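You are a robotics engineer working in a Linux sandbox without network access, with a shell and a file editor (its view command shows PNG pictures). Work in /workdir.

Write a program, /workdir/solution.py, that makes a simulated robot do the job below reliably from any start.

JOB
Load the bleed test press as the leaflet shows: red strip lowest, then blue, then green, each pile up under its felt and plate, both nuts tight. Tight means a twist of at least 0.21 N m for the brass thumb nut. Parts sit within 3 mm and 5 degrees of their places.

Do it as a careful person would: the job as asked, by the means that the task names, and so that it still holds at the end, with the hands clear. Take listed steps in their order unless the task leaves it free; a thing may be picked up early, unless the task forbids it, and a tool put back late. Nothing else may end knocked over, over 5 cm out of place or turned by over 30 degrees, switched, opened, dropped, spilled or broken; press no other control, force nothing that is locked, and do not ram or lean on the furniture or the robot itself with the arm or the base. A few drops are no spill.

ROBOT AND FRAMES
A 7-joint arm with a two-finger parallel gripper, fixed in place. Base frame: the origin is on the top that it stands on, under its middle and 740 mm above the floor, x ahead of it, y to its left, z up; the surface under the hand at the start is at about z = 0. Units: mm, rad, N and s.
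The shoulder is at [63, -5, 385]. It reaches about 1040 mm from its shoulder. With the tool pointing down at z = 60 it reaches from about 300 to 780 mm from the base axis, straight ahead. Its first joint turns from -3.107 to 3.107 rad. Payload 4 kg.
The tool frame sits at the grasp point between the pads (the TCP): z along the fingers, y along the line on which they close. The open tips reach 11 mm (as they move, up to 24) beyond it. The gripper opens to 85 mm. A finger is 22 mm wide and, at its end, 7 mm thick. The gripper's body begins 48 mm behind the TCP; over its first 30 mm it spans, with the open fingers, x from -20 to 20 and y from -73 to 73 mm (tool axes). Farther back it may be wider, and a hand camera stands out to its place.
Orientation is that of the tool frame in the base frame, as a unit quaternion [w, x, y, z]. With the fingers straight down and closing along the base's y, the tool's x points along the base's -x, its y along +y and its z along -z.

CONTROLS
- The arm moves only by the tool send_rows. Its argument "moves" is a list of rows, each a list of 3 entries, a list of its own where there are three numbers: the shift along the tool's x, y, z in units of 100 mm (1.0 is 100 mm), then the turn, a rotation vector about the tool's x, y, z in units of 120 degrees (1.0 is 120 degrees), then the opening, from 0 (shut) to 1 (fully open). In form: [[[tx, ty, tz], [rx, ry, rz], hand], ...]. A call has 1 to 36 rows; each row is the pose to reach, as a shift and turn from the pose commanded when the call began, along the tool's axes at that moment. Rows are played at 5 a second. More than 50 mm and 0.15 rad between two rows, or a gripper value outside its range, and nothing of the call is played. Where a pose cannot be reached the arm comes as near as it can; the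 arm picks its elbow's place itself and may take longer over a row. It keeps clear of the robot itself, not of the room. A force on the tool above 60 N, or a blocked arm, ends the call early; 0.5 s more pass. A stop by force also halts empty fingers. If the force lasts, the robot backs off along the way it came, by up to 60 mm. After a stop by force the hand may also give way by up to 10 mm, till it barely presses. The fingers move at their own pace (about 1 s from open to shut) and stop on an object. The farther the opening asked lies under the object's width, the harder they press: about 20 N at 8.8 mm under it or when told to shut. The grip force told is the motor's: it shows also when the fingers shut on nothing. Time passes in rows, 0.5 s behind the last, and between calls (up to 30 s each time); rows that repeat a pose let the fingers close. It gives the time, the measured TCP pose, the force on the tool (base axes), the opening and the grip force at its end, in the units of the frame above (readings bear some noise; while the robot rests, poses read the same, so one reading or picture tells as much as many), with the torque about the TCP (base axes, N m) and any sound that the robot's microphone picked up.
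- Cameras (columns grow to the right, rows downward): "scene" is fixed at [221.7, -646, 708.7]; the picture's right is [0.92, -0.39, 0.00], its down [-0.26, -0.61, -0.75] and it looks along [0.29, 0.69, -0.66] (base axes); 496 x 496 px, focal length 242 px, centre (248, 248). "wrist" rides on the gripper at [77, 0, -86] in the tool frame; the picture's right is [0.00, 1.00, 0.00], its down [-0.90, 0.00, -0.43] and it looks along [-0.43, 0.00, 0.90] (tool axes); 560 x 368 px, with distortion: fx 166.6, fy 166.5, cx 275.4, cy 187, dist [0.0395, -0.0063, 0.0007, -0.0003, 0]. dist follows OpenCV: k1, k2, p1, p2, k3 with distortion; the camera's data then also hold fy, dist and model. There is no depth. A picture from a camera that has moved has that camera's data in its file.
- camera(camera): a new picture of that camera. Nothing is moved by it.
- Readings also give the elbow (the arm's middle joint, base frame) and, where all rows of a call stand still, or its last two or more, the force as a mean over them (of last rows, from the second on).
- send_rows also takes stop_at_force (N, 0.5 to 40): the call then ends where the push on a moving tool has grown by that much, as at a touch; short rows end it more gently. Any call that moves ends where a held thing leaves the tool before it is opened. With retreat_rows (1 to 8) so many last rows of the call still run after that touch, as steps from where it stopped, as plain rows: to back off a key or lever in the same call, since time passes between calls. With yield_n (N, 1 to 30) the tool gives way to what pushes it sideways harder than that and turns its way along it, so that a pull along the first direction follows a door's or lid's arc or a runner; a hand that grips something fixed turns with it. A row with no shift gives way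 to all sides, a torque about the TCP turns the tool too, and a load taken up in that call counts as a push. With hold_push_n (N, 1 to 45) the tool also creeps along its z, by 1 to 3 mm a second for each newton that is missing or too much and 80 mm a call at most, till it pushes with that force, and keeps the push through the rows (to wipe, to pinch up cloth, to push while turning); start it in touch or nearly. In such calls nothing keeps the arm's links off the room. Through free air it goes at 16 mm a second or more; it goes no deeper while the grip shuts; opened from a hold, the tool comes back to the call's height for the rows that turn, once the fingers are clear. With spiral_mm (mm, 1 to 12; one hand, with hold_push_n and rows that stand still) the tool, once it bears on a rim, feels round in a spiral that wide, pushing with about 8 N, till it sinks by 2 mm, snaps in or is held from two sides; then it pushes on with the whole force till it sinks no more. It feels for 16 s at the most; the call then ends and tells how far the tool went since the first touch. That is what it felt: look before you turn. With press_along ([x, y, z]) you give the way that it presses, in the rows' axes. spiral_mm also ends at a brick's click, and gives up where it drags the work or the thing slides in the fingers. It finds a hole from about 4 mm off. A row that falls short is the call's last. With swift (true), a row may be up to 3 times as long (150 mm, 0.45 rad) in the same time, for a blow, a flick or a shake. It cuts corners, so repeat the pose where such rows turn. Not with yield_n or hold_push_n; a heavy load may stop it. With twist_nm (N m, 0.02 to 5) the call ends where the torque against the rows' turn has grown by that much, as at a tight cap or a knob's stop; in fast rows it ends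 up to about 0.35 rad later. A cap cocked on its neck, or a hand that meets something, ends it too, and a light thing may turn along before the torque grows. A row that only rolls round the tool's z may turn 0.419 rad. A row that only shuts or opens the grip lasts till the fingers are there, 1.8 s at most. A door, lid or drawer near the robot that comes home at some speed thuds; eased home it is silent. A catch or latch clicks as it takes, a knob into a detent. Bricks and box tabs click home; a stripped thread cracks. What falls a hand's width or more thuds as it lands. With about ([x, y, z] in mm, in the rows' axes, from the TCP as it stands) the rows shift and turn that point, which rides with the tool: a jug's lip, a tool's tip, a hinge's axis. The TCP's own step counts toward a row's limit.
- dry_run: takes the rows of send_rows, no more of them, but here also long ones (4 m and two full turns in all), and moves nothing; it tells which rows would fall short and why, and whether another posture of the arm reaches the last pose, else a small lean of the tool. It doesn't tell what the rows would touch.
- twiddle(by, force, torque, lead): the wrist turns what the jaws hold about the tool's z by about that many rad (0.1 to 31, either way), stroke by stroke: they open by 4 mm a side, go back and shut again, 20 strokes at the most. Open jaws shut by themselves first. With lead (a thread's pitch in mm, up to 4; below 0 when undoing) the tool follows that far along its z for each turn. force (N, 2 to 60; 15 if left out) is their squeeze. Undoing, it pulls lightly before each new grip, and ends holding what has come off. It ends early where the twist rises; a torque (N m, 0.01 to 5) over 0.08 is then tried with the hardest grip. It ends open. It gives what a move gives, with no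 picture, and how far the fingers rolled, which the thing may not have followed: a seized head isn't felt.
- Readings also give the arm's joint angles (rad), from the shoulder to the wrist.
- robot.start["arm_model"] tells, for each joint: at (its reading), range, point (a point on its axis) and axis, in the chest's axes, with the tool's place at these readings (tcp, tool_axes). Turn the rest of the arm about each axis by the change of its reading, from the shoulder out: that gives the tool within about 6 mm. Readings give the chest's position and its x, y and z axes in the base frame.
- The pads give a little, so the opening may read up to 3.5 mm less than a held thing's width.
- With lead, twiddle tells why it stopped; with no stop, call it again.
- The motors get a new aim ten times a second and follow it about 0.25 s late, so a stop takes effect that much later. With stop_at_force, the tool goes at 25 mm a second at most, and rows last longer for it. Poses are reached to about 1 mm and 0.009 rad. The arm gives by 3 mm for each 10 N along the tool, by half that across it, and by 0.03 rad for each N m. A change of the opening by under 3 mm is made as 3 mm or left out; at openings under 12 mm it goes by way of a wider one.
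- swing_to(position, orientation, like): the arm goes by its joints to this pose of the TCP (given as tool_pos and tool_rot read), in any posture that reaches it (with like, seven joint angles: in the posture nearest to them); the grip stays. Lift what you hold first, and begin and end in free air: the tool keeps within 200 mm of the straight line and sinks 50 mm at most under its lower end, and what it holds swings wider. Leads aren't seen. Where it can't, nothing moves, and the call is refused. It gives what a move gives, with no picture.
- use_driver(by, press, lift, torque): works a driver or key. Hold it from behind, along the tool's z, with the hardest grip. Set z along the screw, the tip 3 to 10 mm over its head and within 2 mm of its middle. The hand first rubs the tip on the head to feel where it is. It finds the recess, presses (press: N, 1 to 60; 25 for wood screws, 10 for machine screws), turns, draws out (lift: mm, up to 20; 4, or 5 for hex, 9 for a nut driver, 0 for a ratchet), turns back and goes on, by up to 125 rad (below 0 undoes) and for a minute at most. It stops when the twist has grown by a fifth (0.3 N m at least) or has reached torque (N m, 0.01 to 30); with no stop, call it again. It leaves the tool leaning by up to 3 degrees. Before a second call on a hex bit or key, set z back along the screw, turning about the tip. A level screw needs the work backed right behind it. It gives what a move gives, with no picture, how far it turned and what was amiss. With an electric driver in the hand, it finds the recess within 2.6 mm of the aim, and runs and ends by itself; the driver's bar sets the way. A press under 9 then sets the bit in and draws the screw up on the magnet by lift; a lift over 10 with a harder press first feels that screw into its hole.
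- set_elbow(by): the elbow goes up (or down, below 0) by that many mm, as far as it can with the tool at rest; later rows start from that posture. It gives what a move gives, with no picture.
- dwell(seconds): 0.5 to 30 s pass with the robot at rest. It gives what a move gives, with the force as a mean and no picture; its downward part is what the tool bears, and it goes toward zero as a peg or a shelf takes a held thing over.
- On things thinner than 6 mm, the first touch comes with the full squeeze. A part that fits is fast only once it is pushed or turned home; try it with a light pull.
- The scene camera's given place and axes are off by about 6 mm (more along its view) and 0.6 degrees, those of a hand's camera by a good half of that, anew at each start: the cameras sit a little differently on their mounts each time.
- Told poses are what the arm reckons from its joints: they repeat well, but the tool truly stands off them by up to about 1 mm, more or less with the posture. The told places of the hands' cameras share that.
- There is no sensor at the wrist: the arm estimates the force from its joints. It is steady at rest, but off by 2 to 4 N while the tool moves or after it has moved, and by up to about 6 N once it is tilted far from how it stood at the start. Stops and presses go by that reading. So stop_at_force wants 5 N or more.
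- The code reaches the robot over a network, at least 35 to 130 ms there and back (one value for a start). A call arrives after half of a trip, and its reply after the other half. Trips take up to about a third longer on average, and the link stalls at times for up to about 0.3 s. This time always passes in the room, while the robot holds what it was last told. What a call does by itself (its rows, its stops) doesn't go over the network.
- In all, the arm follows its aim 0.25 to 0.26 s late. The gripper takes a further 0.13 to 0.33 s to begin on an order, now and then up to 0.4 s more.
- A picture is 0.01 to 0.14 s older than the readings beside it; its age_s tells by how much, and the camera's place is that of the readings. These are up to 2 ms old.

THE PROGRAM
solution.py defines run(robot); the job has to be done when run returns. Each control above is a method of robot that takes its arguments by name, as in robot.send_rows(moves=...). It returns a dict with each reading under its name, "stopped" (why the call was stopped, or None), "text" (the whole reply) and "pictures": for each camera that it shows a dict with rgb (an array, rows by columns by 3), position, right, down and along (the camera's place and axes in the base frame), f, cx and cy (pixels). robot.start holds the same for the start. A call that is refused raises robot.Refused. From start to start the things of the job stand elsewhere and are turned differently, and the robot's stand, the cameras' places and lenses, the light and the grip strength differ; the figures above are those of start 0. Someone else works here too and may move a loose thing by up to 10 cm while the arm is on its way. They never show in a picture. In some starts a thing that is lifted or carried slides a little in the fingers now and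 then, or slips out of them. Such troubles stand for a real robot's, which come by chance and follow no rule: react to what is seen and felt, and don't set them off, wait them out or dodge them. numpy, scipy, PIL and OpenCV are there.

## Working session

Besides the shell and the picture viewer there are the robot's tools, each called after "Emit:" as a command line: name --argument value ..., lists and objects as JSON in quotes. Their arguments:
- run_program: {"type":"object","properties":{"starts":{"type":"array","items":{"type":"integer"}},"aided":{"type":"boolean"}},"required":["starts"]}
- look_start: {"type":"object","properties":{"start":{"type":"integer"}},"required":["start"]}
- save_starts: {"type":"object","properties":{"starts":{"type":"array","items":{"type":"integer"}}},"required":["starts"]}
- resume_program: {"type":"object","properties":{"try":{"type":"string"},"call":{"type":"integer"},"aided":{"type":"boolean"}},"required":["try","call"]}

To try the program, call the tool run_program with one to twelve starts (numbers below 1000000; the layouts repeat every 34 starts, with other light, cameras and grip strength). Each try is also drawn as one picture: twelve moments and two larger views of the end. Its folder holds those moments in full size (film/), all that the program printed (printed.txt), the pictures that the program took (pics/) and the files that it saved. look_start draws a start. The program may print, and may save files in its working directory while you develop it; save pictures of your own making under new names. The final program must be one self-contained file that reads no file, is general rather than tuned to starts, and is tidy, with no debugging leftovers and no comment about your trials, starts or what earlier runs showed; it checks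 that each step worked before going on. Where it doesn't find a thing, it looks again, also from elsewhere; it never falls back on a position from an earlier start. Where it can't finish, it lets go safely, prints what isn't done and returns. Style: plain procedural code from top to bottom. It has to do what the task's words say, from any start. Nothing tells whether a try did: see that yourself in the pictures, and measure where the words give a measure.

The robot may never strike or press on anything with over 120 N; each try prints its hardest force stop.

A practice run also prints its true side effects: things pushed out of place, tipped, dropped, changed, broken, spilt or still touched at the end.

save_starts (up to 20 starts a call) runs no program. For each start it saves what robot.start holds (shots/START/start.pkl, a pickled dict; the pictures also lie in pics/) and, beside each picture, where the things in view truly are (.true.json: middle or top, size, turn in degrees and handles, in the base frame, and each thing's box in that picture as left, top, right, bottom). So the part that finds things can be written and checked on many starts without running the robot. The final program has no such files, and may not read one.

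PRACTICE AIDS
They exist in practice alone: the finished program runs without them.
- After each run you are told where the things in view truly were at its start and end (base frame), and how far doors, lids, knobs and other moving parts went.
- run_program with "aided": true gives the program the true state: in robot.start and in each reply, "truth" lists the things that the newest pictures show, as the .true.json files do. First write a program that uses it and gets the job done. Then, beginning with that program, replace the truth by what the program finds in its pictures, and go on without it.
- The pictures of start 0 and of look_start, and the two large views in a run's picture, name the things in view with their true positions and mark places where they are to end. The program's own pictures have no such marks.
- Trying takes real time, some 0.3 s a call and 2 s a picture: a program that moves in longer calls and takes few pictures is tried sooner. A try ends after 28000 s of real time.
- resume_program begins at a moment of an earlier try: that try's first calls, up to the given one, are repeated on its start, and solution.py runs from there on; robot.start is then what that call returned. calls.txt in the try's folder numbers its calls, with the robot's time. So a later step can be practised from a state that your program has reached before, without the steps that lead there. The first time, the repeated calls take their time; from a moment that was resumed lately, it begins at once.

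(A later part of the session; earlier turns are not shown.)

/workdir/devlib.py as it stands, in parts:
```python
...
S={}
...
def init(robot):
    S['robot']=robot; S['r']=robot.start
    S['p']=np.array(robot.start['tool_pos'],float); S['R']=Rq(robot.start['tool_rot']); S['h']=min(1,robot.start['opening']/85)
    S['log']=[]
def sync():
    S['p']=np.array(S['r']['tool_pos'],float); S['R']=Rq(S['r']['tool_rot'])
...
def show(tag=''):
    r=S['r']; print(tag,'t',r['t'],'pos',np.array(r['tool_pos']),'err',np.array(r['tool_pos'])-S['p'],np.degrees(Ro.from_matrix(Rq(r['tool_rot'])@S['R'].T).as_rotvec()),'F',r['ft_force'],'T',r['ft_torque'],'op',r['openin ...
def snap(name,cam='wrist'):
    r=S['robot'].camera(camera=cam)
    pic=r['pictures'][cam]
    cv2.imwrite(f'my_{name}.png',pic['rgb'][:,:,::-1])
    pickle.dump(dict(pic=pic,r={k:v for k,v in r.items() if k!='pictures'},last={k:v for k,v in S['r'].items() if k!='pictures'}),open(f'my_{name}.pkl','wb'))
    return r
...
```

View /workdir/pics/a.png

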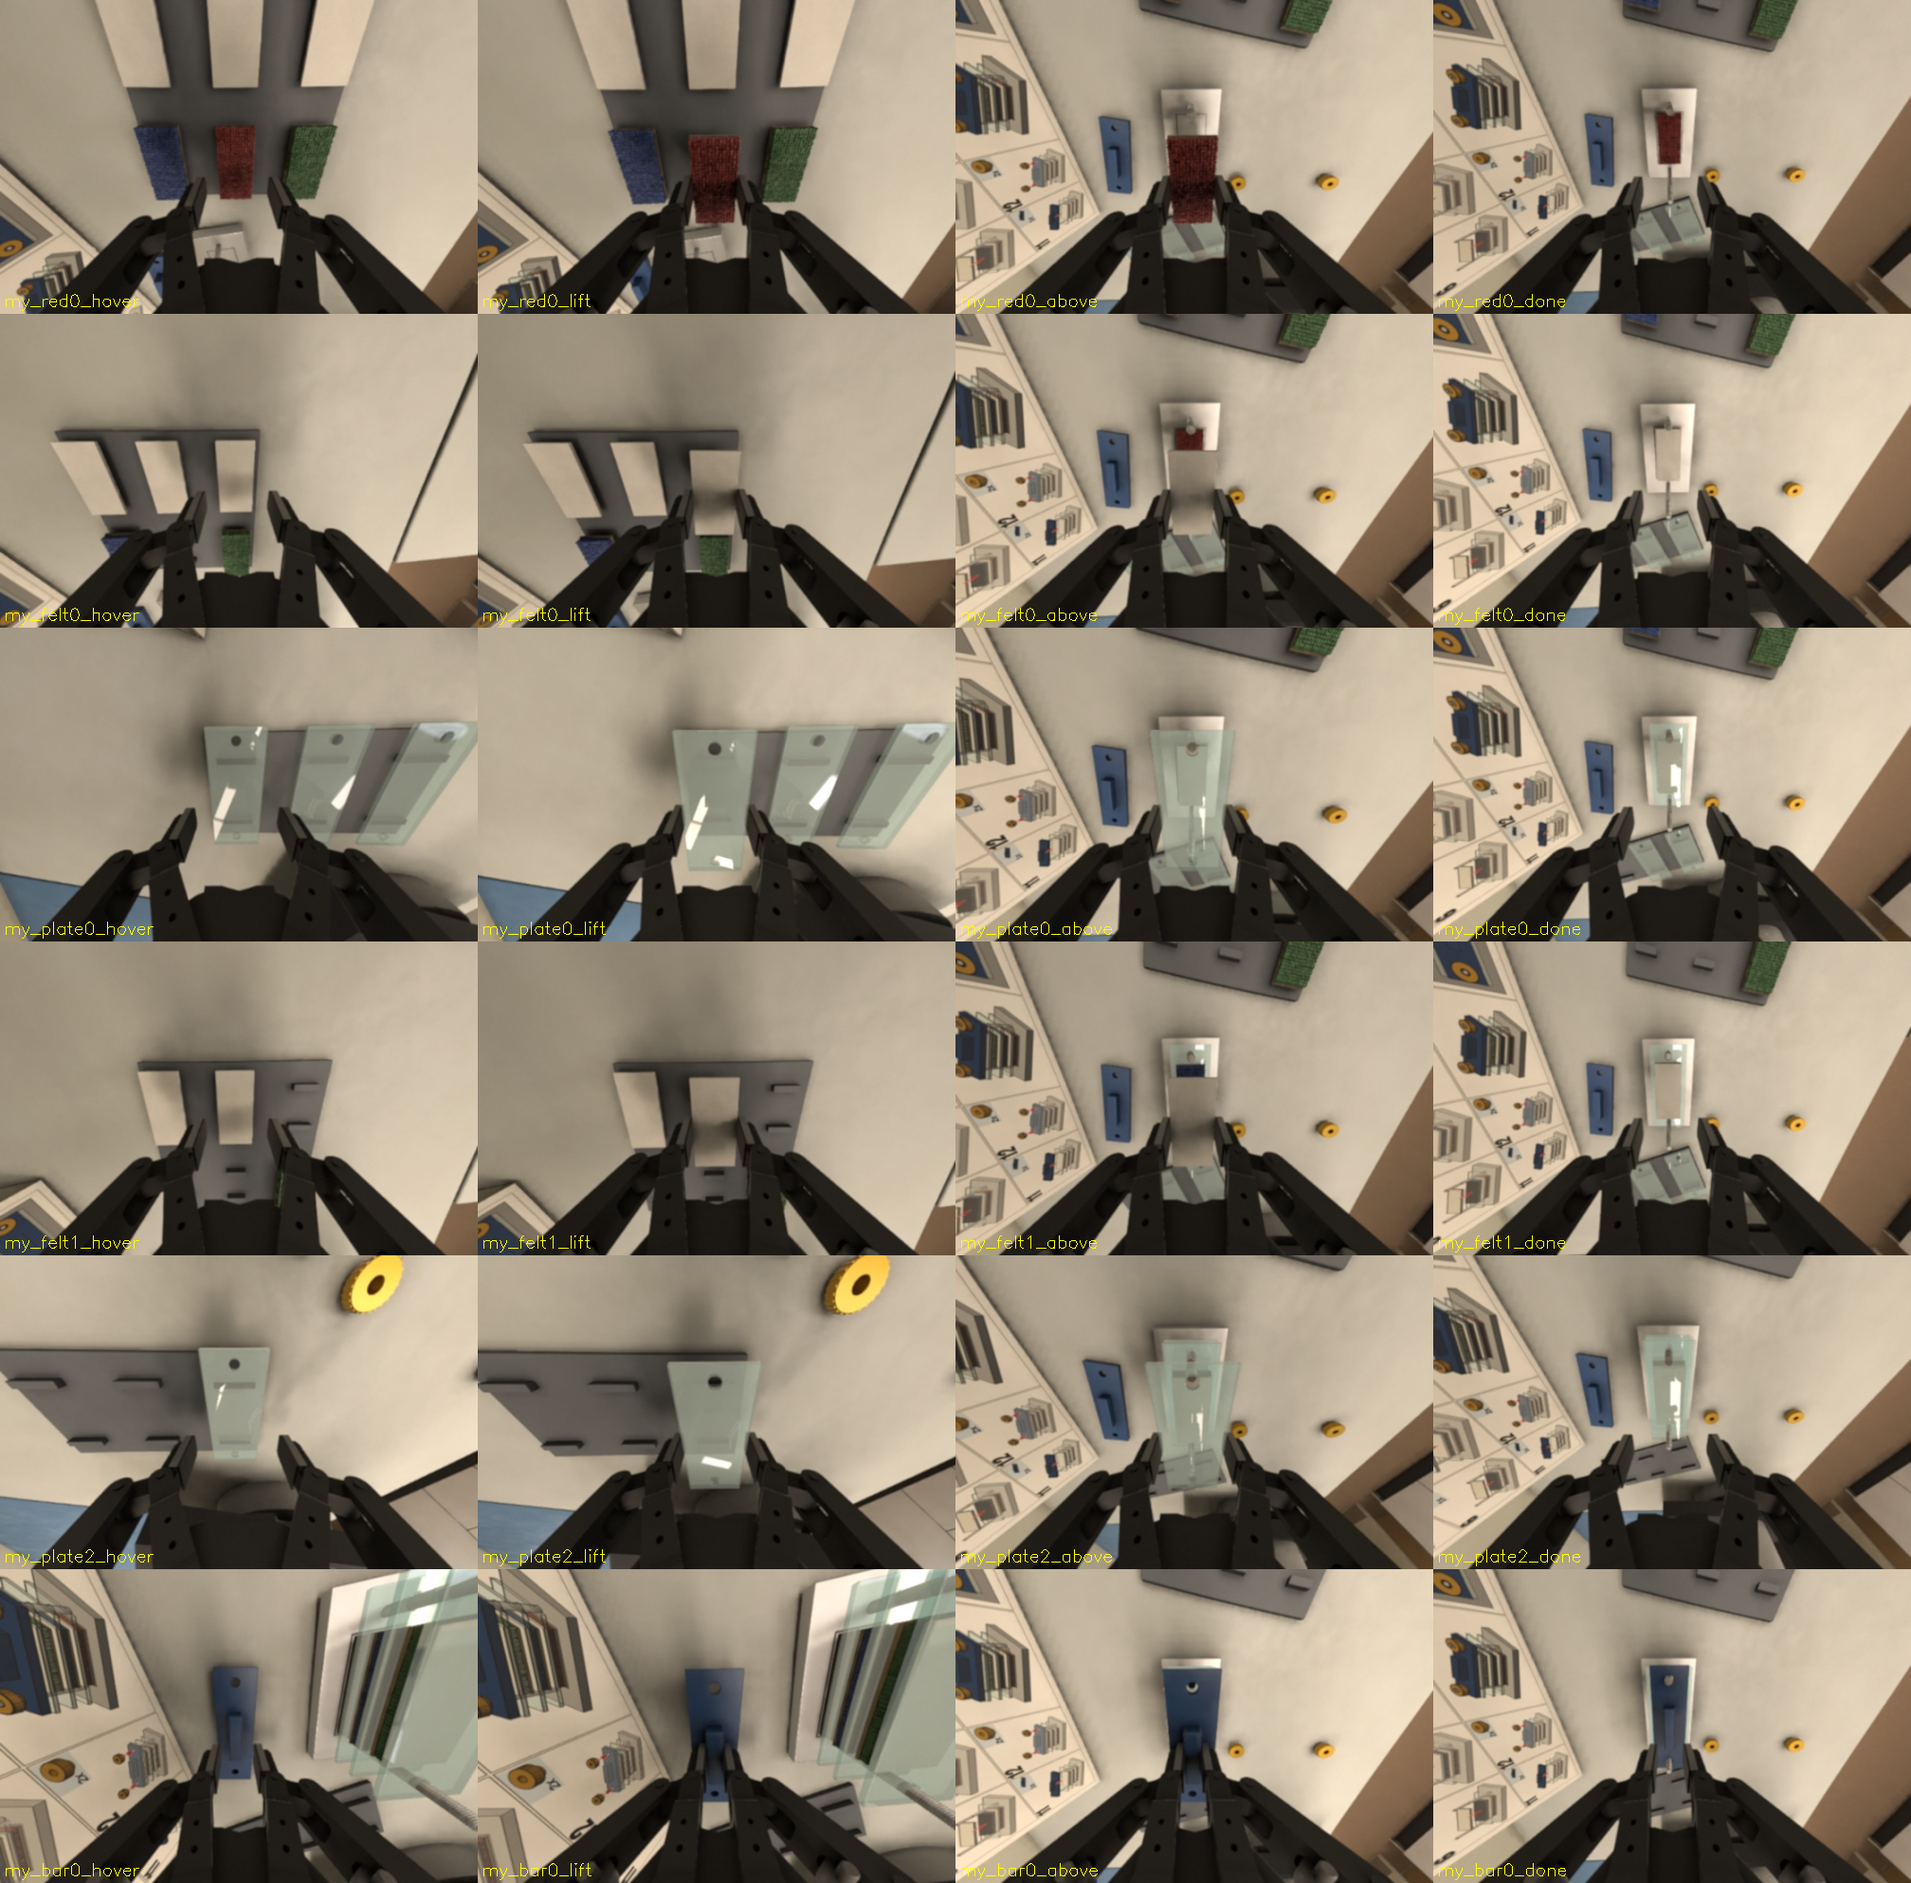

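Emit:
resume_program --try "009_start0" --call 202 --aided true

```text
start 0: the program ran to its end; ended at 402 s after 23 calls; force stops 0; side effects: none; picture: runs/010_start0/film.png
truly, at the start (base frame, mm): red carpet strip middle [624.0, 146.0, 23.0], turned -11.0 degrees; white felt pad middle [731.0, 46.0, 19.0], turned -11.0 degrees; clear press plate middle [220.0, 160.0, 20.0], turned 21.0 degrees; blue carpet strip middle [639.0, 223.0, 23.0], turned -11.0 degrees; white felt pad middle [746.0, 123.0, 19.0], turned -11.0 degrees; clear press plate middle [188.0, 244.0, 20.0], turned 21.0 degrees; green carpet strip middle [610.0, 70.0, 23.0], turned -11.0 degrees; white felt pad middle [761.0, 200.0, 19.0], turned -11.0 degrees; clear press plate middle [156.0, 328.0, 20.0], turned 21.0 degrees; blue pressure bar middle [398.0, 330.0, 13.0], turned -9.0 degrees; brass thumb nut middle [350.0, 113.0, 8.0], turned 126.0 degrees; brass thumb nut middle [351.0, -50.0, 8.0], turned 64.0 degrees; leaflet middle [473.0, 505.0, 133.0], turned 3.0 degrees; bleed test press middle [430.0, 200.0, 55.0], turned 0.0 degrees; plate board middle [188.0, 244.0, 9.0], turned 21.0 degrees; specimen board middle [685.0, 135.0, 9.0], turned -11.0 degrees
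truly, at the end (base frame, mm): red carpet strip middle [431.0, 200.0, 23.0], turned 0.0 degrees; clear press plate middle [430.0, 200.0, 75.0], turned -1.0 degrees; blue carpet strip middle [430.0, 201.0, 43.0], turned 0.0 degrees; clear press plate middle [431.0, 199.0, 55.0], turned 0.0 degrees; green carpet strip middle [430.0, 199.0, 63.0], turned 1.0 degrees; clear press plate middle [430.0, 200.0, 35.0], turned 0.0 degrees; blue pressure bar middle [430.0, 199.0, 90.0], turned 0.0 degrees; brass thumb nut middle [488.0, 200.0, 98.0], turned 135.0 degrees; brass thumb nut middle [351.0, -50.0, 8.0], turned 64.0 degrees; bleed test press middle [430.0, 200.0, 55.0], turned 0.0 degrees; specimen board middle [685.0, 135.0, 9.0], turned -11.0 degrees; leaflet middle [473.0, 505.0, 133.0], turned 3.0 degrees; plate board middle [188.0, 244.0, 9.0], turned 21.0 degrees
grip t 274.8 pos [350.2 113.2  30.3] err [ 0.9  0.5 -0.5] [ 0.   -0.34  0.11] F [0.4, 0.9, 0.2] T [-0.01, 0.21, 0.0] op 27.7 19.9 q [ 0.37  0.88 -0.    2.31 -0.06 -0.05 -0.31]
[([487.0, 199.0, 123.0], 126.0, 0), ([351.0, -50.0, 8.0], 64.0, 0)]
STOP stopped in row 22: the force on the tool changed by as much as was asked; the commanded pose now lies on the row's line, as far along as the tool got
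entry t 286.4 pos [487.9 200.  125.4] err [0. 0. 0.] [0. 0. 0.] F [0.9, -0.4, -0.4] T [0.01, -0.06, 0.04] op 27.7 19.7 q [ 0.47  0.75  0.05  1.77 -0.06  0.61 -0.38]
140.8
[([488.0, 200.0, 103.0], 127.0, 0), ([351.0, -50.0, 8.0], 64.0, 0)]
tw t 309.2 pos [488.1 199.9 124. ] err [0. 0. 0.] [0. 0. 0.] F [0.4, -0.2, -0.5] T [0.01, 0.08, -0.02] op 41.7 0.1 q [ 0.95  0.9   0.83  1.78 -0.86  0.86 -2.85]
None : [260.2, 267.0, 642.0]
chest position: [0.2, 0.0, 384.6]
|s rolled: 6.283
strokes: 3
[([488.0, 200.0, 102.0], 129.0, 0), ([351.0, -50.0, 8.0], 64.0, 0)]
tw t 341.9 pos [487.9 200.1 122.5] err [0. 0. 0.] [0. 0. 0.] F [-0.1, 0.1, -0.2] T [0.02, 0.06, -0.02] op 41.7 0.0 q [ 0.96  0.91  0.84  1.78 -0.87  0.86 -2.85]
None : [260.2, 269.9, 639.0]
chest position: [0.2, 0.0, 384.6]
|s rolled: 6.283
strokes: 3
[([488.0, 200.0, 101.0], 134.0, 0), ([351.0, -50.0, 8.0], 64.0, 0)]
tw t 402.3 pos [488.1 199.9 119.7] err [0. 0. 0.] [0. 0. 0.] F [-0.3, 0.2, 0.1] T [-0.05, 0.06, 0.07] op 41.7 0.0 q [ 0.95  0.92  0.84  1.78 -0.88  0.87 -2.84]
None : [262.0, 271.1, 634.9]
chest position: [0.2, 0.0, 384.6]
|s rolled: 12.566
strokes: 5
[([488.0, 200.0, 98.0], 135.0, 0), ([351.0, -50.0, 8.0], 64.0, 0)]
```

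```bash
cd /workdir; ls; ls runs; cat devlib.py; cat solution.py | tail -60; cat runs/010_start0/printed.txt | tail -60
```

```text
d0.npy
devlib.py
kin0.py
m1.py
m2.py
mont.py
pics
runs
shots
solution.py
start0
tab.py
vis0.py
002_start1
004_start0
005_start0
006_start0
007_start0
008_start0
009_start0
010_start0
import pickle
import numpy as np
import cv2
from scipy.spatial.transform import Rotation as Ro
np.set_printoptions(precision=2,suppress=True,linewidth=200)
S={}
def Rq(q): return Ro.from_quat([q[1],q[2],q[3],q[0]]).as_matrix()
def qR(R):
    q=Ro.from_matrix(R).as_quat(); return [float(q[3]),float(q[0]),float(q[1]),float(q[2])]
def down(yaw):
    c,s=np.cos(yaw),np.sin(yaw)
    return np.array([[c,s,0],[s,-c,0],[0,0,-1.]])
def init(robot):
    S['robot']=robot; S['r']=robot.start
    S['p']=np.array(robot.start['tool_pos'],float); S['R']=Rq(robot.start['tool_rot']); S['h']=min(1,robot.start['opening']/85)
    S['log']=[]
def sync():
    S['p']=np.array(S['r']['tool_pos'],float); S['R']=Rq(S['r']['tool_rot'])
def go(p=None,R=None,h=None,step=40.,astep=0.14,hold=0,**kw):
    p=S['p'] if p is None else np.array(p,float); R=S['R'] if R is None else R; h=S['h'] if h is None else h
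    while True:
        d=S['R'].T@(p-S['p']); w=Ro.from_matrix(S['R'].T@R).as_rotvec()
        n=max(1,int(np.ceil(max(np.linalg.norm(d)/step,np.linalg.norm(w)/astep))))
        m=min(n,36-hold)
        rows=[[list(map(float,d*k/n/100)),list(map(float,w*k/n/np.radians(120))),float(h)] for k in range(1,m+1)]
        if m==n: rows+=[rows[-1]]*hold
        r=S['robot'].send_rows(moves=rows,**kw); S['r']=r
        S['p']=S['p']+S['R']@d*m/n; S['R']=S['R']@Ro.from_rotvec(w*m/n).as_matrix(); S['h']=h
        if r['stopped']:
            print('STOP',r['stopped']); sync(); break
        if np.linalg.norm(np.array(r['tool_pos'])-S['p'])>6 or np.linalg.norm(Ro.from_matrix(Rq(r['tool_rot'])@S['R'].T).as_rotvec())>0.04:
            print('SHORT',r['text']); sync(); break
        if m==n: break
    return r
def show(tag=''):
    r=S['r']; print(tag,'t',r['t'],'pos',np.array(r['tool_pos']),'err',np.array(r['tool_pos'])-S['p'],np.degrees(Ro.from_matrix(Rq(r['tool_rot'])@S['R'].T).as_rotvec()),'F',r['ft_force'],'T',r['ft_torque'],'op',r['opening'],r['grip_force'],'q',np.array(r['joint angles']))
def snap(name,cam='wrist'):
    r=S['robot'].camera(camera=cam)
    pic=r['pictures'][cam]
    cv2.imwrite(f'my_{name}.png',pic['rgb'][:,:,::-1])
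    pickle.dump(dict(pic=pic,r={k:v for k,v in r.items() if k!='pictures'},last={k:v for k,v in S['r'].items() if k!='pictures'}),open(f'my_{name}.pkl','wb'))
    return r
def campose(c,R): return np.array(c,float)-R@np.array([77,0,-86.])
def Rq(q): return Ro.from_quat([q[1],q[2],q[3],q[0]]).as_matrix()
def qR(R):
    q=Ro.from_matrix(R).as_quat(); return [float(q[3]),float(q[0]),float(q[1]),float(q[2])]
def down(yaw):
    c,s=np.cos(yaw),np.sin(yaw)
    return np.array([[c,s,0],[s,-c,0],[0,0,-1.]])
def init(robot):
    S['robot']=robot; S['r']=robot.start
    S['p']=np.array(robot.start['tool_pos'],float); S['R']=Rq(robot.start['tool_rot']); S['h']=min(1,robot.start['opening']/85)
    S['log']=[]
def sync():
    S['p']=np.array(S['r']['tool_pos'],float); S['R']=Rq(S['r']['tool_rot'])
def go(p=None,R=None,h=None,step=40.,astep=0.14,hold=0,**kw):
    p=S['p'] if p is None else np.array(p,float); R=S['R'] if R is None else R; h=S['h'] if h is None else h
    while True:
        d=S['R'].T@(p-S['p']); w=Ro.from_matrix(S['R'].T@R).as_rotvec()
        n=max(1,int(np.ceil(max(np.linalg.norm(d)/step,np.linalg.norm(w)/astep))))
        m=min(n,36-hold)
        rows=[[list(map(float,d*k/n/100)),list(map(float,w*k/n/np.radians(120))),float(h)] for k in range(1,m+1)]
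        if m==n: rows+=[rows[-1]]*hold
        r=S['robot'].send_rows(moves=rows,**kw); S['r']=r
        S['p']=S['p']+S['R']@d*m/n; S['R']=S['R']@Ro.from_rotvec(w*m/n).as_matrix(); S['h']=h
        if r['stopped']:
            print('STOP',r['stopped']); sync(); break
        if np.linalg.norm(np.array(r['tool_pos'])-S['p'])>6 or np.linalg.norm(Ro.from_matrix(Rq(r['tool_rot'])@S['R'].T).as_rotvec())>0.04:
            print('SHORT',r['text']); sync(); break
        if m==n: break
    return r
def show(tag=''):
    r=S['r']; print(tag,'t',r['t'],'pos',np.array(r['tool_pos']),'err',np.array(r['tool_pos'])-S['p'],np.degrees(Ro.from_matrix(Rq(r['tool_rot'])@S['R'].T).as_rotvec()),'F',r['ft_force'],'T',r['ft_torque'],'op',r['opening'],r['grip_force'],'q',np.array(r['joint angles']))
def snap(name,cam='wrist'):
    r=S['robot'].camera(camera=cam)
    pic=r['pictures'][cam]
    cv2.imwrite(f'my_{name}.png',pic['rgb'][:,:,::-1])
    pickle.dump(dict(pic=pic,r={k:v for k,v in r.items() if k!='pictures'},last={k:v for k,v in S['r'].items() if k!='pictures'}),open(f'my_{name}.pkl','wb'))
    return r
def campose(c,R): return np.array(c,float)-R@np.array([77,0,-86.])
def reach(w): return np.interp(w,[0,12.5,28.5,40.6,56.6,68.2,85],[24.1,24.4,23.8,22.5,19.7,16.8,10.9])
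def T(r,name): return [(t['centre'],t['yaw'],t['tilt']) for t in r['truth'] if name in t['name']]
def txt(r): return r['text'].split('chest axes')[0].split('elbow')[1][:900]+'|'+r['text'].split('chest axes')[1][60:]
def run(robot):
    r=robot.dwell(seconds=0.5); robot.start=r
    init(robot)
    go(R=down(0))
    PX=np.array([429.3,199.3])
    def fine(p):
        go(p)
        for k in range(3):
            e=np.array(S['r']['tool_pos'])-p
            if np.hypot(*e[:2])<0.35: break
            go(S['p']-e*[1,1,0])
    p=np.array([349.4,112.3,7+23.8])
    go(p+[0,0,140],h=48/85); go(p+[0,0,35]); snap('nut_hover'); fine(p); go(h=0,hold=4); show('grip')
    go(p+[0,0,30]); snap('nut_lift'); go(p+[0,0,130])
    q=np.array([PX[0]+58,PX[1],110+7+23.8])
    go(q+[0,0,20]); fine(q+[0,0,5]); r=snap('nut_above'); print(T(r,'nut'))
    go([*S['p'][:2],q[2]-20],step=1,stop_at_force=6); show('entry'); print(q[2]); r=snap('nut_on'); print(T(r,'nut'))
    for k in range(2):
        r=robot.twiddle(by=6.28,lead=1.25); S['r']=r; sync(); show('tw'); print(r['stopped'],txt(r)); r=snap(f'tw{k}'); print(T(r,'nut'))
    r=robot.twiddle(by=31,lead=1.25,torque=0.3); S['r']=r; sync(); show('tw'); print(r['stopped'],txt(r)); r=snap(f'tw3'); print(T(r,'nut'))
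grip t 274.8 pos [350.2 113.2  30.3] err [ 0.9  0.5 -0.5] [ 0.   -0.34  0.11] F [0.4, 0.9, 0.2] T [-0.01, 0.21, 0.0] op 27.7 19.9 q [ 0.37  0.88 -0.    2.31 -0.06 -0.05 -0.31]
[([487.0, 199.0, 123.0], 126.0, 0), ([351.0, -50.0, 8.0], 64.0, 0)]
STOP stopped in row 22: the force on the tool changed by as much as was asked; the commanded pose now lies on the row's line, as far along as the tool got
entry t 286.4 pos [487.9 200.  125.4] err [0. 0. 0.] [0. 0. 0.] F [0.9, -0.4, -0.4] T [0.01, -0.06, 0.04] op 27.7 19.7 q [ 0.47  0.75  0.05  1.77 -0.06  0.61 -0.38]
140.8
[([488.0, 200.0, 103.0], 127.0, 0), ([351.0, -50.0, 8.0], 64.0, 0)]
tw t 309.2 pos [488.1 199.9 124. ] err [0. 0. 0.] [0. 0. 0.] F [0.4, -0.2, -0.5] T [0.01, 0.08, -0.02] op 41.7 0.1 q [ 0.95  0.9   0.83  1.78 -0.86  0.86 -2.85]
None : [260.2, 267.0, 642.0]
chest position: [0.2, 0.0, 384.6]
|s rolled: 6.283
strokes: 3
[([488.0, 200.0, 102.0], 129.0, 0), ([351.0, -50.0, 8.0], 64.0, 0)]
tw t 341.9 pos [487.9 200.1 122.5] err [0. 0. 0.] [0. 0. 0.] F [-0.1, 0.1, -0.2] T [0.02, 0.06, -0.02] op 41.7 0.0 q [ 0.96  0.91  0.84  1.78 -0.87  0.86 -2.85]
None : [260.2, 269.9, 639.0]
chest position: [0.2, 0.0, 384.6]
|s rolled: 6.283
strokes: 3
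[([488.0, 200.0, 101.0], 134.0, 0), ([351.0, -50.0, 8.0], 64.0, 0)]
tw t 402.3 pos [488.1 199.9 119.7] err [0. 0. 0.] [0. 0. 0.] F [-0.3, 0.2, 0.1] T [-0.05, 0.06, 0.07] op 41.7 0.0 q [ 0.95  0.92  0.84  1.78 -0.88  0.87 -2.84]
None : [262.0, 271.1, 634.9]
chest position: [0.2, 0.0, 384.6]
|s rolled: 12.566
strokes: 5
[([488.0, 200.0, 98.0], 135.0, 0), ([351.0, -50.0, 8.0], 64.0, 0)]
```

```bash
cd /workdir; cat vis0.py; cat kin0.py; cat m2.py; cat mont.py
```

```text
import pickle,numpy as np,cv2
from scipy.spatial.transform import Rotation as Ro
from scipy.optimize import least_squares
from scipy.ndimage import map_coordinates,gaussian_filter1d
np.set_printoptions(precision=3,suppress=True,linewidth=200)
def load(f): return pickle.load(open(f,'rb'))['pic']
def cam(p,d=np.zeros(6)):
    R=np.stack([p['right'],p['down'],p['along']],1); R=Ro.from_matrix(R).as_matrix()
    return R@Ro.from_rotvec(d[3:6]).as_matrix(), p['position']+R@d[:3]
def proj(p,P,d=np.zeros(6)):
    R,c=cam(p,d); X=(P-c)@R; x=X[...,0]/X[...,2]; y=X[...,1]/X[...,2]
    if 'dist' in p:
        k1,k2,p1,p2,k3=p['dist']; r2=x*x+y*y; g=1+k1*r2+k2*r2*r2
        x,y=x*g+2*p1*x*y+p2*(r2+2*x*x), y*g+p1*(r2+2*y*y)+2*p2*x*y
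    return np.stack([p['f']*x+p['cx'],p.get('fy',p['f'])*y+p['cy']],-1)
def rect(p,c,yaw,z,L,W,s,d=np.zeros(6)):
    u,v=np.meshgrid((np.arange(int(L*s))+.5)/s-L/2,-((np.arange(int(W*s))+.5)/s-W/2))
    P=np.stack([c[0]+u*np.cos(yaw)-v*np.sin(yaw),c[1]+u*np.sin(yaw)+v*np.cos(yaw),u*0+z],-1)
    m=proj(p,P,d).astype(np.float32)
    return cv2.remap(p['rgb'],m[...,0],m[...,1],cv2.INTER_CUBIC)
def seg(a,b,n): 
    t=(np.arange(n)+.5)/n*0.84+0.08; a=np.array(a,float);b=np.array(b,float)
    return a+(b-a)*t[:,None], np.tile((b-a)/np.linalg.norm(b-a),(n,1))
def rectpts(L,W,z,nl=14,nw=7):
    c=[(-L/2,-W/2,z),(L/2,-W/2,z),(L/2,W/2,z),(-L/2,W/2,z)]
    o=[seg(c[i],c[(i+1)%4],nl if i%2==0 else nw) for i in range(4)]
    return np.vstack([a for a,b in o]),np.vstack([b for a,b in o])
def circ(c,r,n=20):
    a=np.arange(n)*2*np.pi/n
    return np.array(c)+r*np.stack([np.cos(a),np.sin(a),0*a],1),np.stack([-np.sin(a),np.cos(a),0*a],1)
def search(p,uv,n,kind,rng):
    g=p['rgb'].astype(float)
    s=np.arange(-rng-3,rng+3.01,0.25)
    t=np.stack([-n[:,1],n[:,0]],1)
    pr=0
    for o in (-1,0,1):
        q=uv[:,None]+s[None,:,None]*n[:,None]+o*t[:,None]
        pr=pr+np.stack([map_coordinates(g[...,c],[q[...,1],q[...,0]],order=3,mode='nearest') for c in range(3)],-1)/3
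    if kind=='line': r=gaussian_filter1d(pr.mean(-1),3,axis=1,order=2)*16
    else: r=np.linalg.norm(gaussian_filter1d(pr,2,axis=1,order=1),axis=-1)*4
    r=r[:,12:-12]; s=s[12:-12]
    k=np.clip(r.argmax(1),1,len(s)-2); i=np.arange(len(k))
    a,b,c=r[i,k-1],r[i,k],r[i,k+1]
    off=s[k]+0.25*np.clip(0.5*(a-c)/np.minimum(a-2*b+c,-1e-9),-1,1)
    ok=(b>=a)&(b>=c)&(b>2)&(uv[:,0]>4)&(uv[:,0]<555)&(uv[:,1]>4)&(uv[:,1]<363)&(pr.mean(-1).min(1)>45)
    return uv+off[:,None]*n,ok,b
import pickle,json,numpy as np
from scipy.spatial.transform import Rotation as Ro
np.set_printoptions(precision=2,suppress=True,linewidth=200)
def truth(s):
    T=json.load(open(f'/workdir/shots/{s}/pics/000_scene.true.json'))['things']+json.load(open(f'/workdir/shots/{s}/pics/000_wrist.true.json'))['things']
    return list({(t['name'],tuple(t['centre'])):t for t in T}.values())
if __name__=='__main__':
  for s in range(34):
    out=[]
    for t in truth(s):
        n=t['name']
        if n in('leaflet','plate board','specimen board') or 'fade' in n or 'holder' in n: continue
        c=np.array(t['centre']); a=np.radians(t['yaw']); u=np.array([np.cos(a),np.sin(a),0])
        if 'nut' in n: u=(c-[60,0,0])*[1,1,0]; u/=np.linalg.norm(u)
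        best=None
        for tl in sorted(np.arange(-60,61,1),key=abs):
            ok=True
            for dz in (0,40):
                w=c*[1,1,0]+[0,0,t['foot_top_z'][0]+dz]+331*(np.sin(np.radians(tl))*u+np.cos(np.radians(tl))*np.array([0,0,1]))
                D=np.linalg.norm(w-[60,0,385]); ok&=255<D<725
            if ok: best=tl;break
        if best!=0: out.append(f"{n.split()[-1][:5] if 'felt' not in n else 'felt'}:{best}")
    pr=[t for t in truth(s) if 'press'==t['name'][-5:]]
    print(s,out)
from vis0 import *
# re-calibrate with base top = 18
pics=[load(f'runs/006_start0/my_cal{k}.pkl') for k in range(9)]+[load(f'runs/005_start0/my_{k}.pkl') for k in ('press0','press1','press2')]
def fit(pics,model,x,free,rngs=(4,2,1.5,1.5)):
    x=np.array(x,float); free=np.array(free)
    for rng in rngs:
        obs=[]
        for i,p in enumerate(pics):
            for j,(P,T,kind) in enumerate(model(x)):
                uv=proj(p,P,x[:6]); t=proj(p,P+T*.1,x[:6])-uv; t/=np.linalg.norm(t,axis=1)[:,None]; n=np.stack([t[:,1],-t[:,0]],1)
                q,ok,b=search(p,uv,n,kind,rng); obs.append((i,j,q,n,ok))
        def res(y):
            z=x.copy(); z[free]=y; M=model(z); return np.concatenate([(((proj(pics[i],M[j][0],z[:6])-q)*n).sum(1))[ok] for i,j,q,n,ok in obs])
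        s=least_squares(res,x[free],loss='cauchy',f_scale=0.4,x_scale='jac'); x[free]=s.x
    print(x,np.median(abs(s.fun))); return x
def place(x,items):
    Rz=Ro.from_rotvec([0,0,x[8]]).as_matrix(); c=np.array([x[6],x[7],0])
    return [(a@Rz.T+c,t@Rz.T,k) for (a,t),k in items]
m=lambda x: place(x,[(rectpts(x[10],x[11],x[9]),'line'),(rectpts(x[12],x[13],x[9]),'step')])
x=fit(pics,m,[0,0,0,0,0,0,430,200,0,18,94,44,158,83.],[0,1,2,3,4,5,6,7,8,10,11,12,13]); d=x[:6]; np.save('d0.npy',d)
m=lambda x: place(x,[(circ((x[10]/2*s,0,x[9]),x[11]),'step') for s in (-1,1)])
fit(pics,m,[*d,*x[6:9],110,118,3.3],[6,7,8,10,11],(2,1.5,1,1))
pp=[load(f'runs/007_start0/my_pl{k}.pkl') for k in range(6)]
m=lambda x: place(x,[(rectpts(x[10],x[11],x[9]),'step')]+[(circ((x[12]/2*s,0,x[9]),x[13]),'step') for s in (-1,1)])
xp=fit(pp,m,[*d,188,244,np.radians(21),22,140,56,118,5],[6,7,8,10,11,12,13],(2,1.5,1,1))
pb=[load(f'runs/007_start0/my_bar{k}.pkl') for k in range(4)]
m=lambda x: place(x,[(rectpts(x[10],x[11],x[9]),'step')]+[(circ((x[12]/2*s,0,x[9]),x[13]),'step') for s in (-1,1)]+[(rectpts(x[14],x[15],26),'step')])
xb=fit(pb,m,[*d,399,331,np.radians(-9),10,144,44,118,5,56,14],[6,7,8,10,11,12,13,14,15],(2,1.5,1,1))
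im=[rect(p,xp[6:8],xp[8],22,160,70,4,d) for p in pp]+[rect(p,xb[6:8],xb[8],10,160,70,4,d) for p in pb]+[rect(p,xb[6:8],xb[8],26,160,70,4,d) for p in pb[2:]]+[rect(p,x[6:8],0,110,160,70,4,d) for p in pics[:9]]
cv2.imwrite('pics/a.png',np.vstack([np.hstack(im[i:i+3]) for i in range(0,21,3)])[:,:,::-1])
pe=[load(f'runs/007_start0/my_ped{k}.pkl') for k in range(3)]+[pickle.load(open(f'shots/{s}/start.pkl','rb'))['pictures']['scene'] for s in (0,26,29)]
im=[rect(p,(0,0),0,100,600,600,1,d*0) for p in pe]
for i in im:
    i[::50]//=2; i[:,::50]//=2
cv2.imwrite('pics/b.png',np.vstack([np.hstack(im[i:i+3]) for i in range(0,6,3)])[:,:,::-1])
import sys,cv2,numpy as np
# mont.py out cols scale files...
out,cols,sc=sys.argv[1],int(sys.argv[2]),float(sys.argv[3])
ims=[]
for f in sys.argv[4:]:
    im=cv2.imread(f); im=cv2.resize(im,None,fx=sc,fy=sc,interpolation=cv2.INTER_CUBIC if sc>1 else cv2.INTER_AREA)
    cv2.putText(im,f.split('/')[-1][:-4],(4,im.shape[0]-8),0,0.6,(0,255,255),1); ims.append(im)
H=max(i.shape[0] for i in ims);W=max(i.shape[1] for i in ims)
ims=[cv2.copyMakeBorder(i,0,H-i.shape[0],0,W-i.shape[1],0) for i in ims]
while len(ims)%cols: ims.append(ims[0]*0)
cv2.imwrite(out,np.vstack([np.hstack(ims[i:i+cols]) for i in range(0,len(ims),cols)]))
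```

```bash
cd /workdir; ls runs/010_start0 runs/010_start0/film; python3 mont.py pics/a.png 3 1 runs/010_start0/my_{nut_hover,nut_lift,nut_above,nut_on,tw0,tw3}.png
```

```text
runs/010_start0:
calls.txt
film
film.png
my_nut_above.pkl
my_nut_above.png
my_nut_hover.pkl
my_nut_hover.png
my_nut_lift.pkl
my_nut_lift.png
my_nut_on.pkl
my_nut_on.png
my_tw0.pkl
my_tw0.png
my_tw1.pkl
my_tw1.png
my_tw3.pkl
my_tw3.png
pics
printed.txt
solution.py

runs/010_start0/film:
00_0s.png
01_25s.png
02_42s.png
03_64s.png
04_88s.png
05_104s.png
06_132s.png
07_158s.png
08_195s.png
09_243s.png
10_286s.png
11_402s.png
```

View /workdir/pics/a.png

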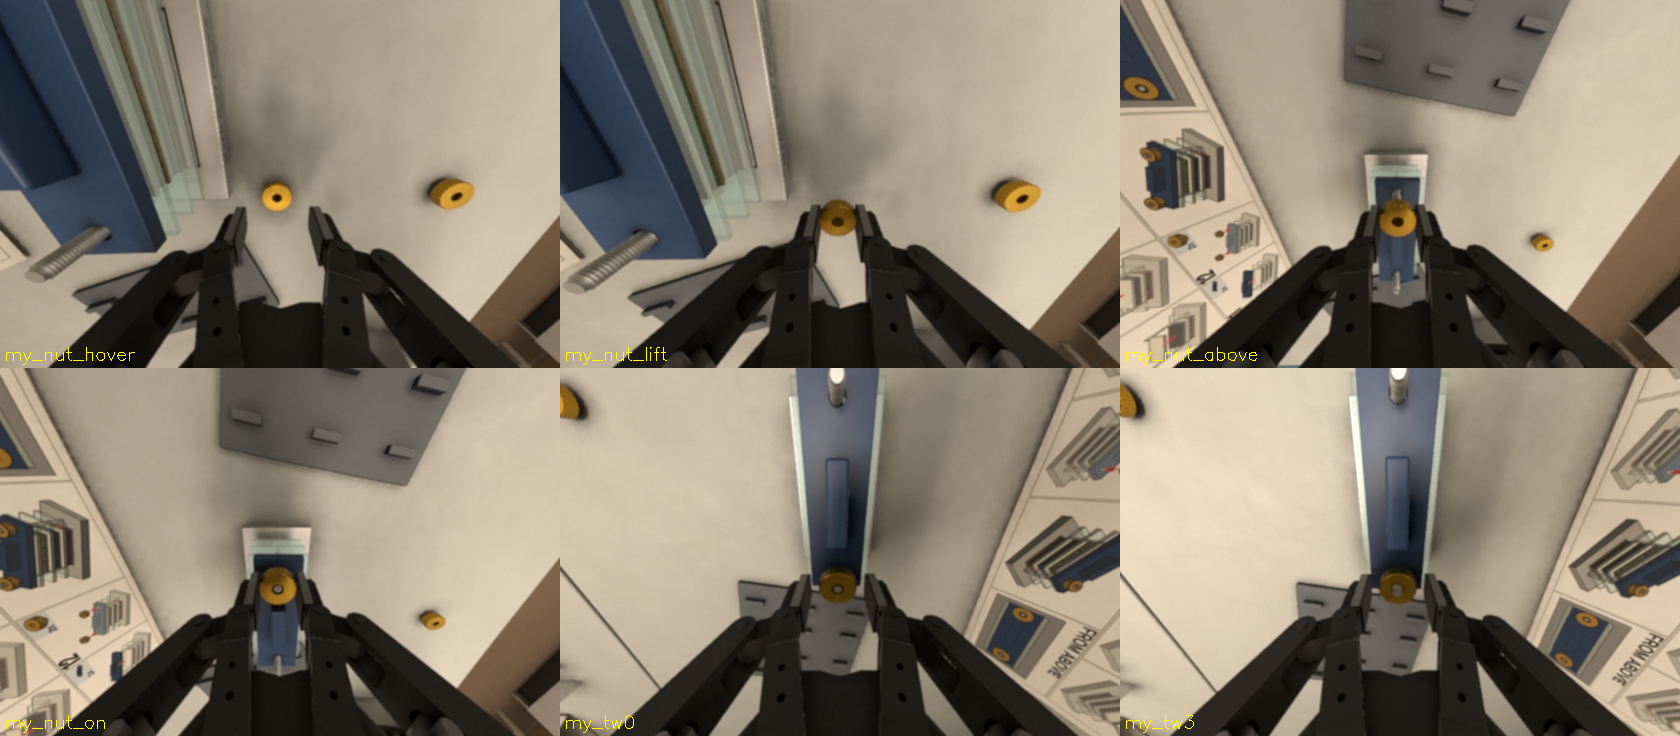

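View /workdir/start0/pics/000_scene.png

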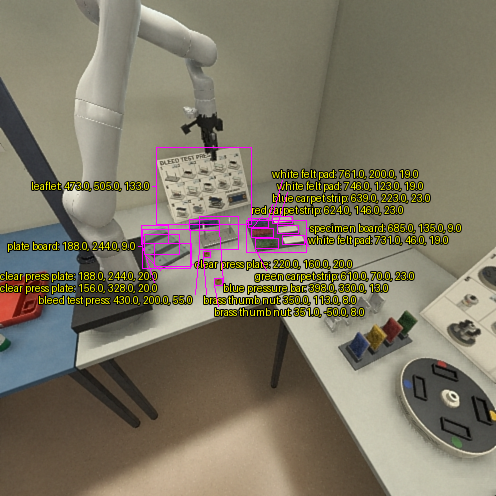

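```bash
cd /workdir; tail -8 runs/010_start0/calls.txt | cut -c1-200; head -3 runs/010_start0/calls.txt | cut -c1-200
cat devlib.py > solution.py; cat >> solution.py <<'EOF'
def reach(w): return np.interp(w,[0,12.5,28.5,40.6,56.6,68.2,85],[24.1,24.4,23.8,22.5,19.7,16.8,10.9])
def T(r,name): return [(t['centre'],t['yaw'],t['tilt']) for t in r['truth'] if name in t['name']]
def run(robot):
    r=robot.dwell(seconds=0.5); robot.start=r
    init(robot)
    for k in range(3):
        r=robot.twiddle(by=31,lead=1.25,torque=0.3); S['r']=r; sync(); show('tw'); print({a:b for a,b in r.items() if a not in('truth','pictures','text')}); print(r['text'][:3000].split('truth')[0]); r=snap(f'tw{k}'); print(T(r,'nut'),T(r,'bar'))
EOF
```

```text
218 286.4 s send_rows
219 286.6 s camera
220 309.2 s twiddle
221 309.3 s camera
222 341.9 s twiddle
223 342.1 s camera
224 402.3 s twiddle
225 402.4 s camera
1 9.2 s swing_to
2 11.2 s send_rows
3 12.6 s send_rows
```

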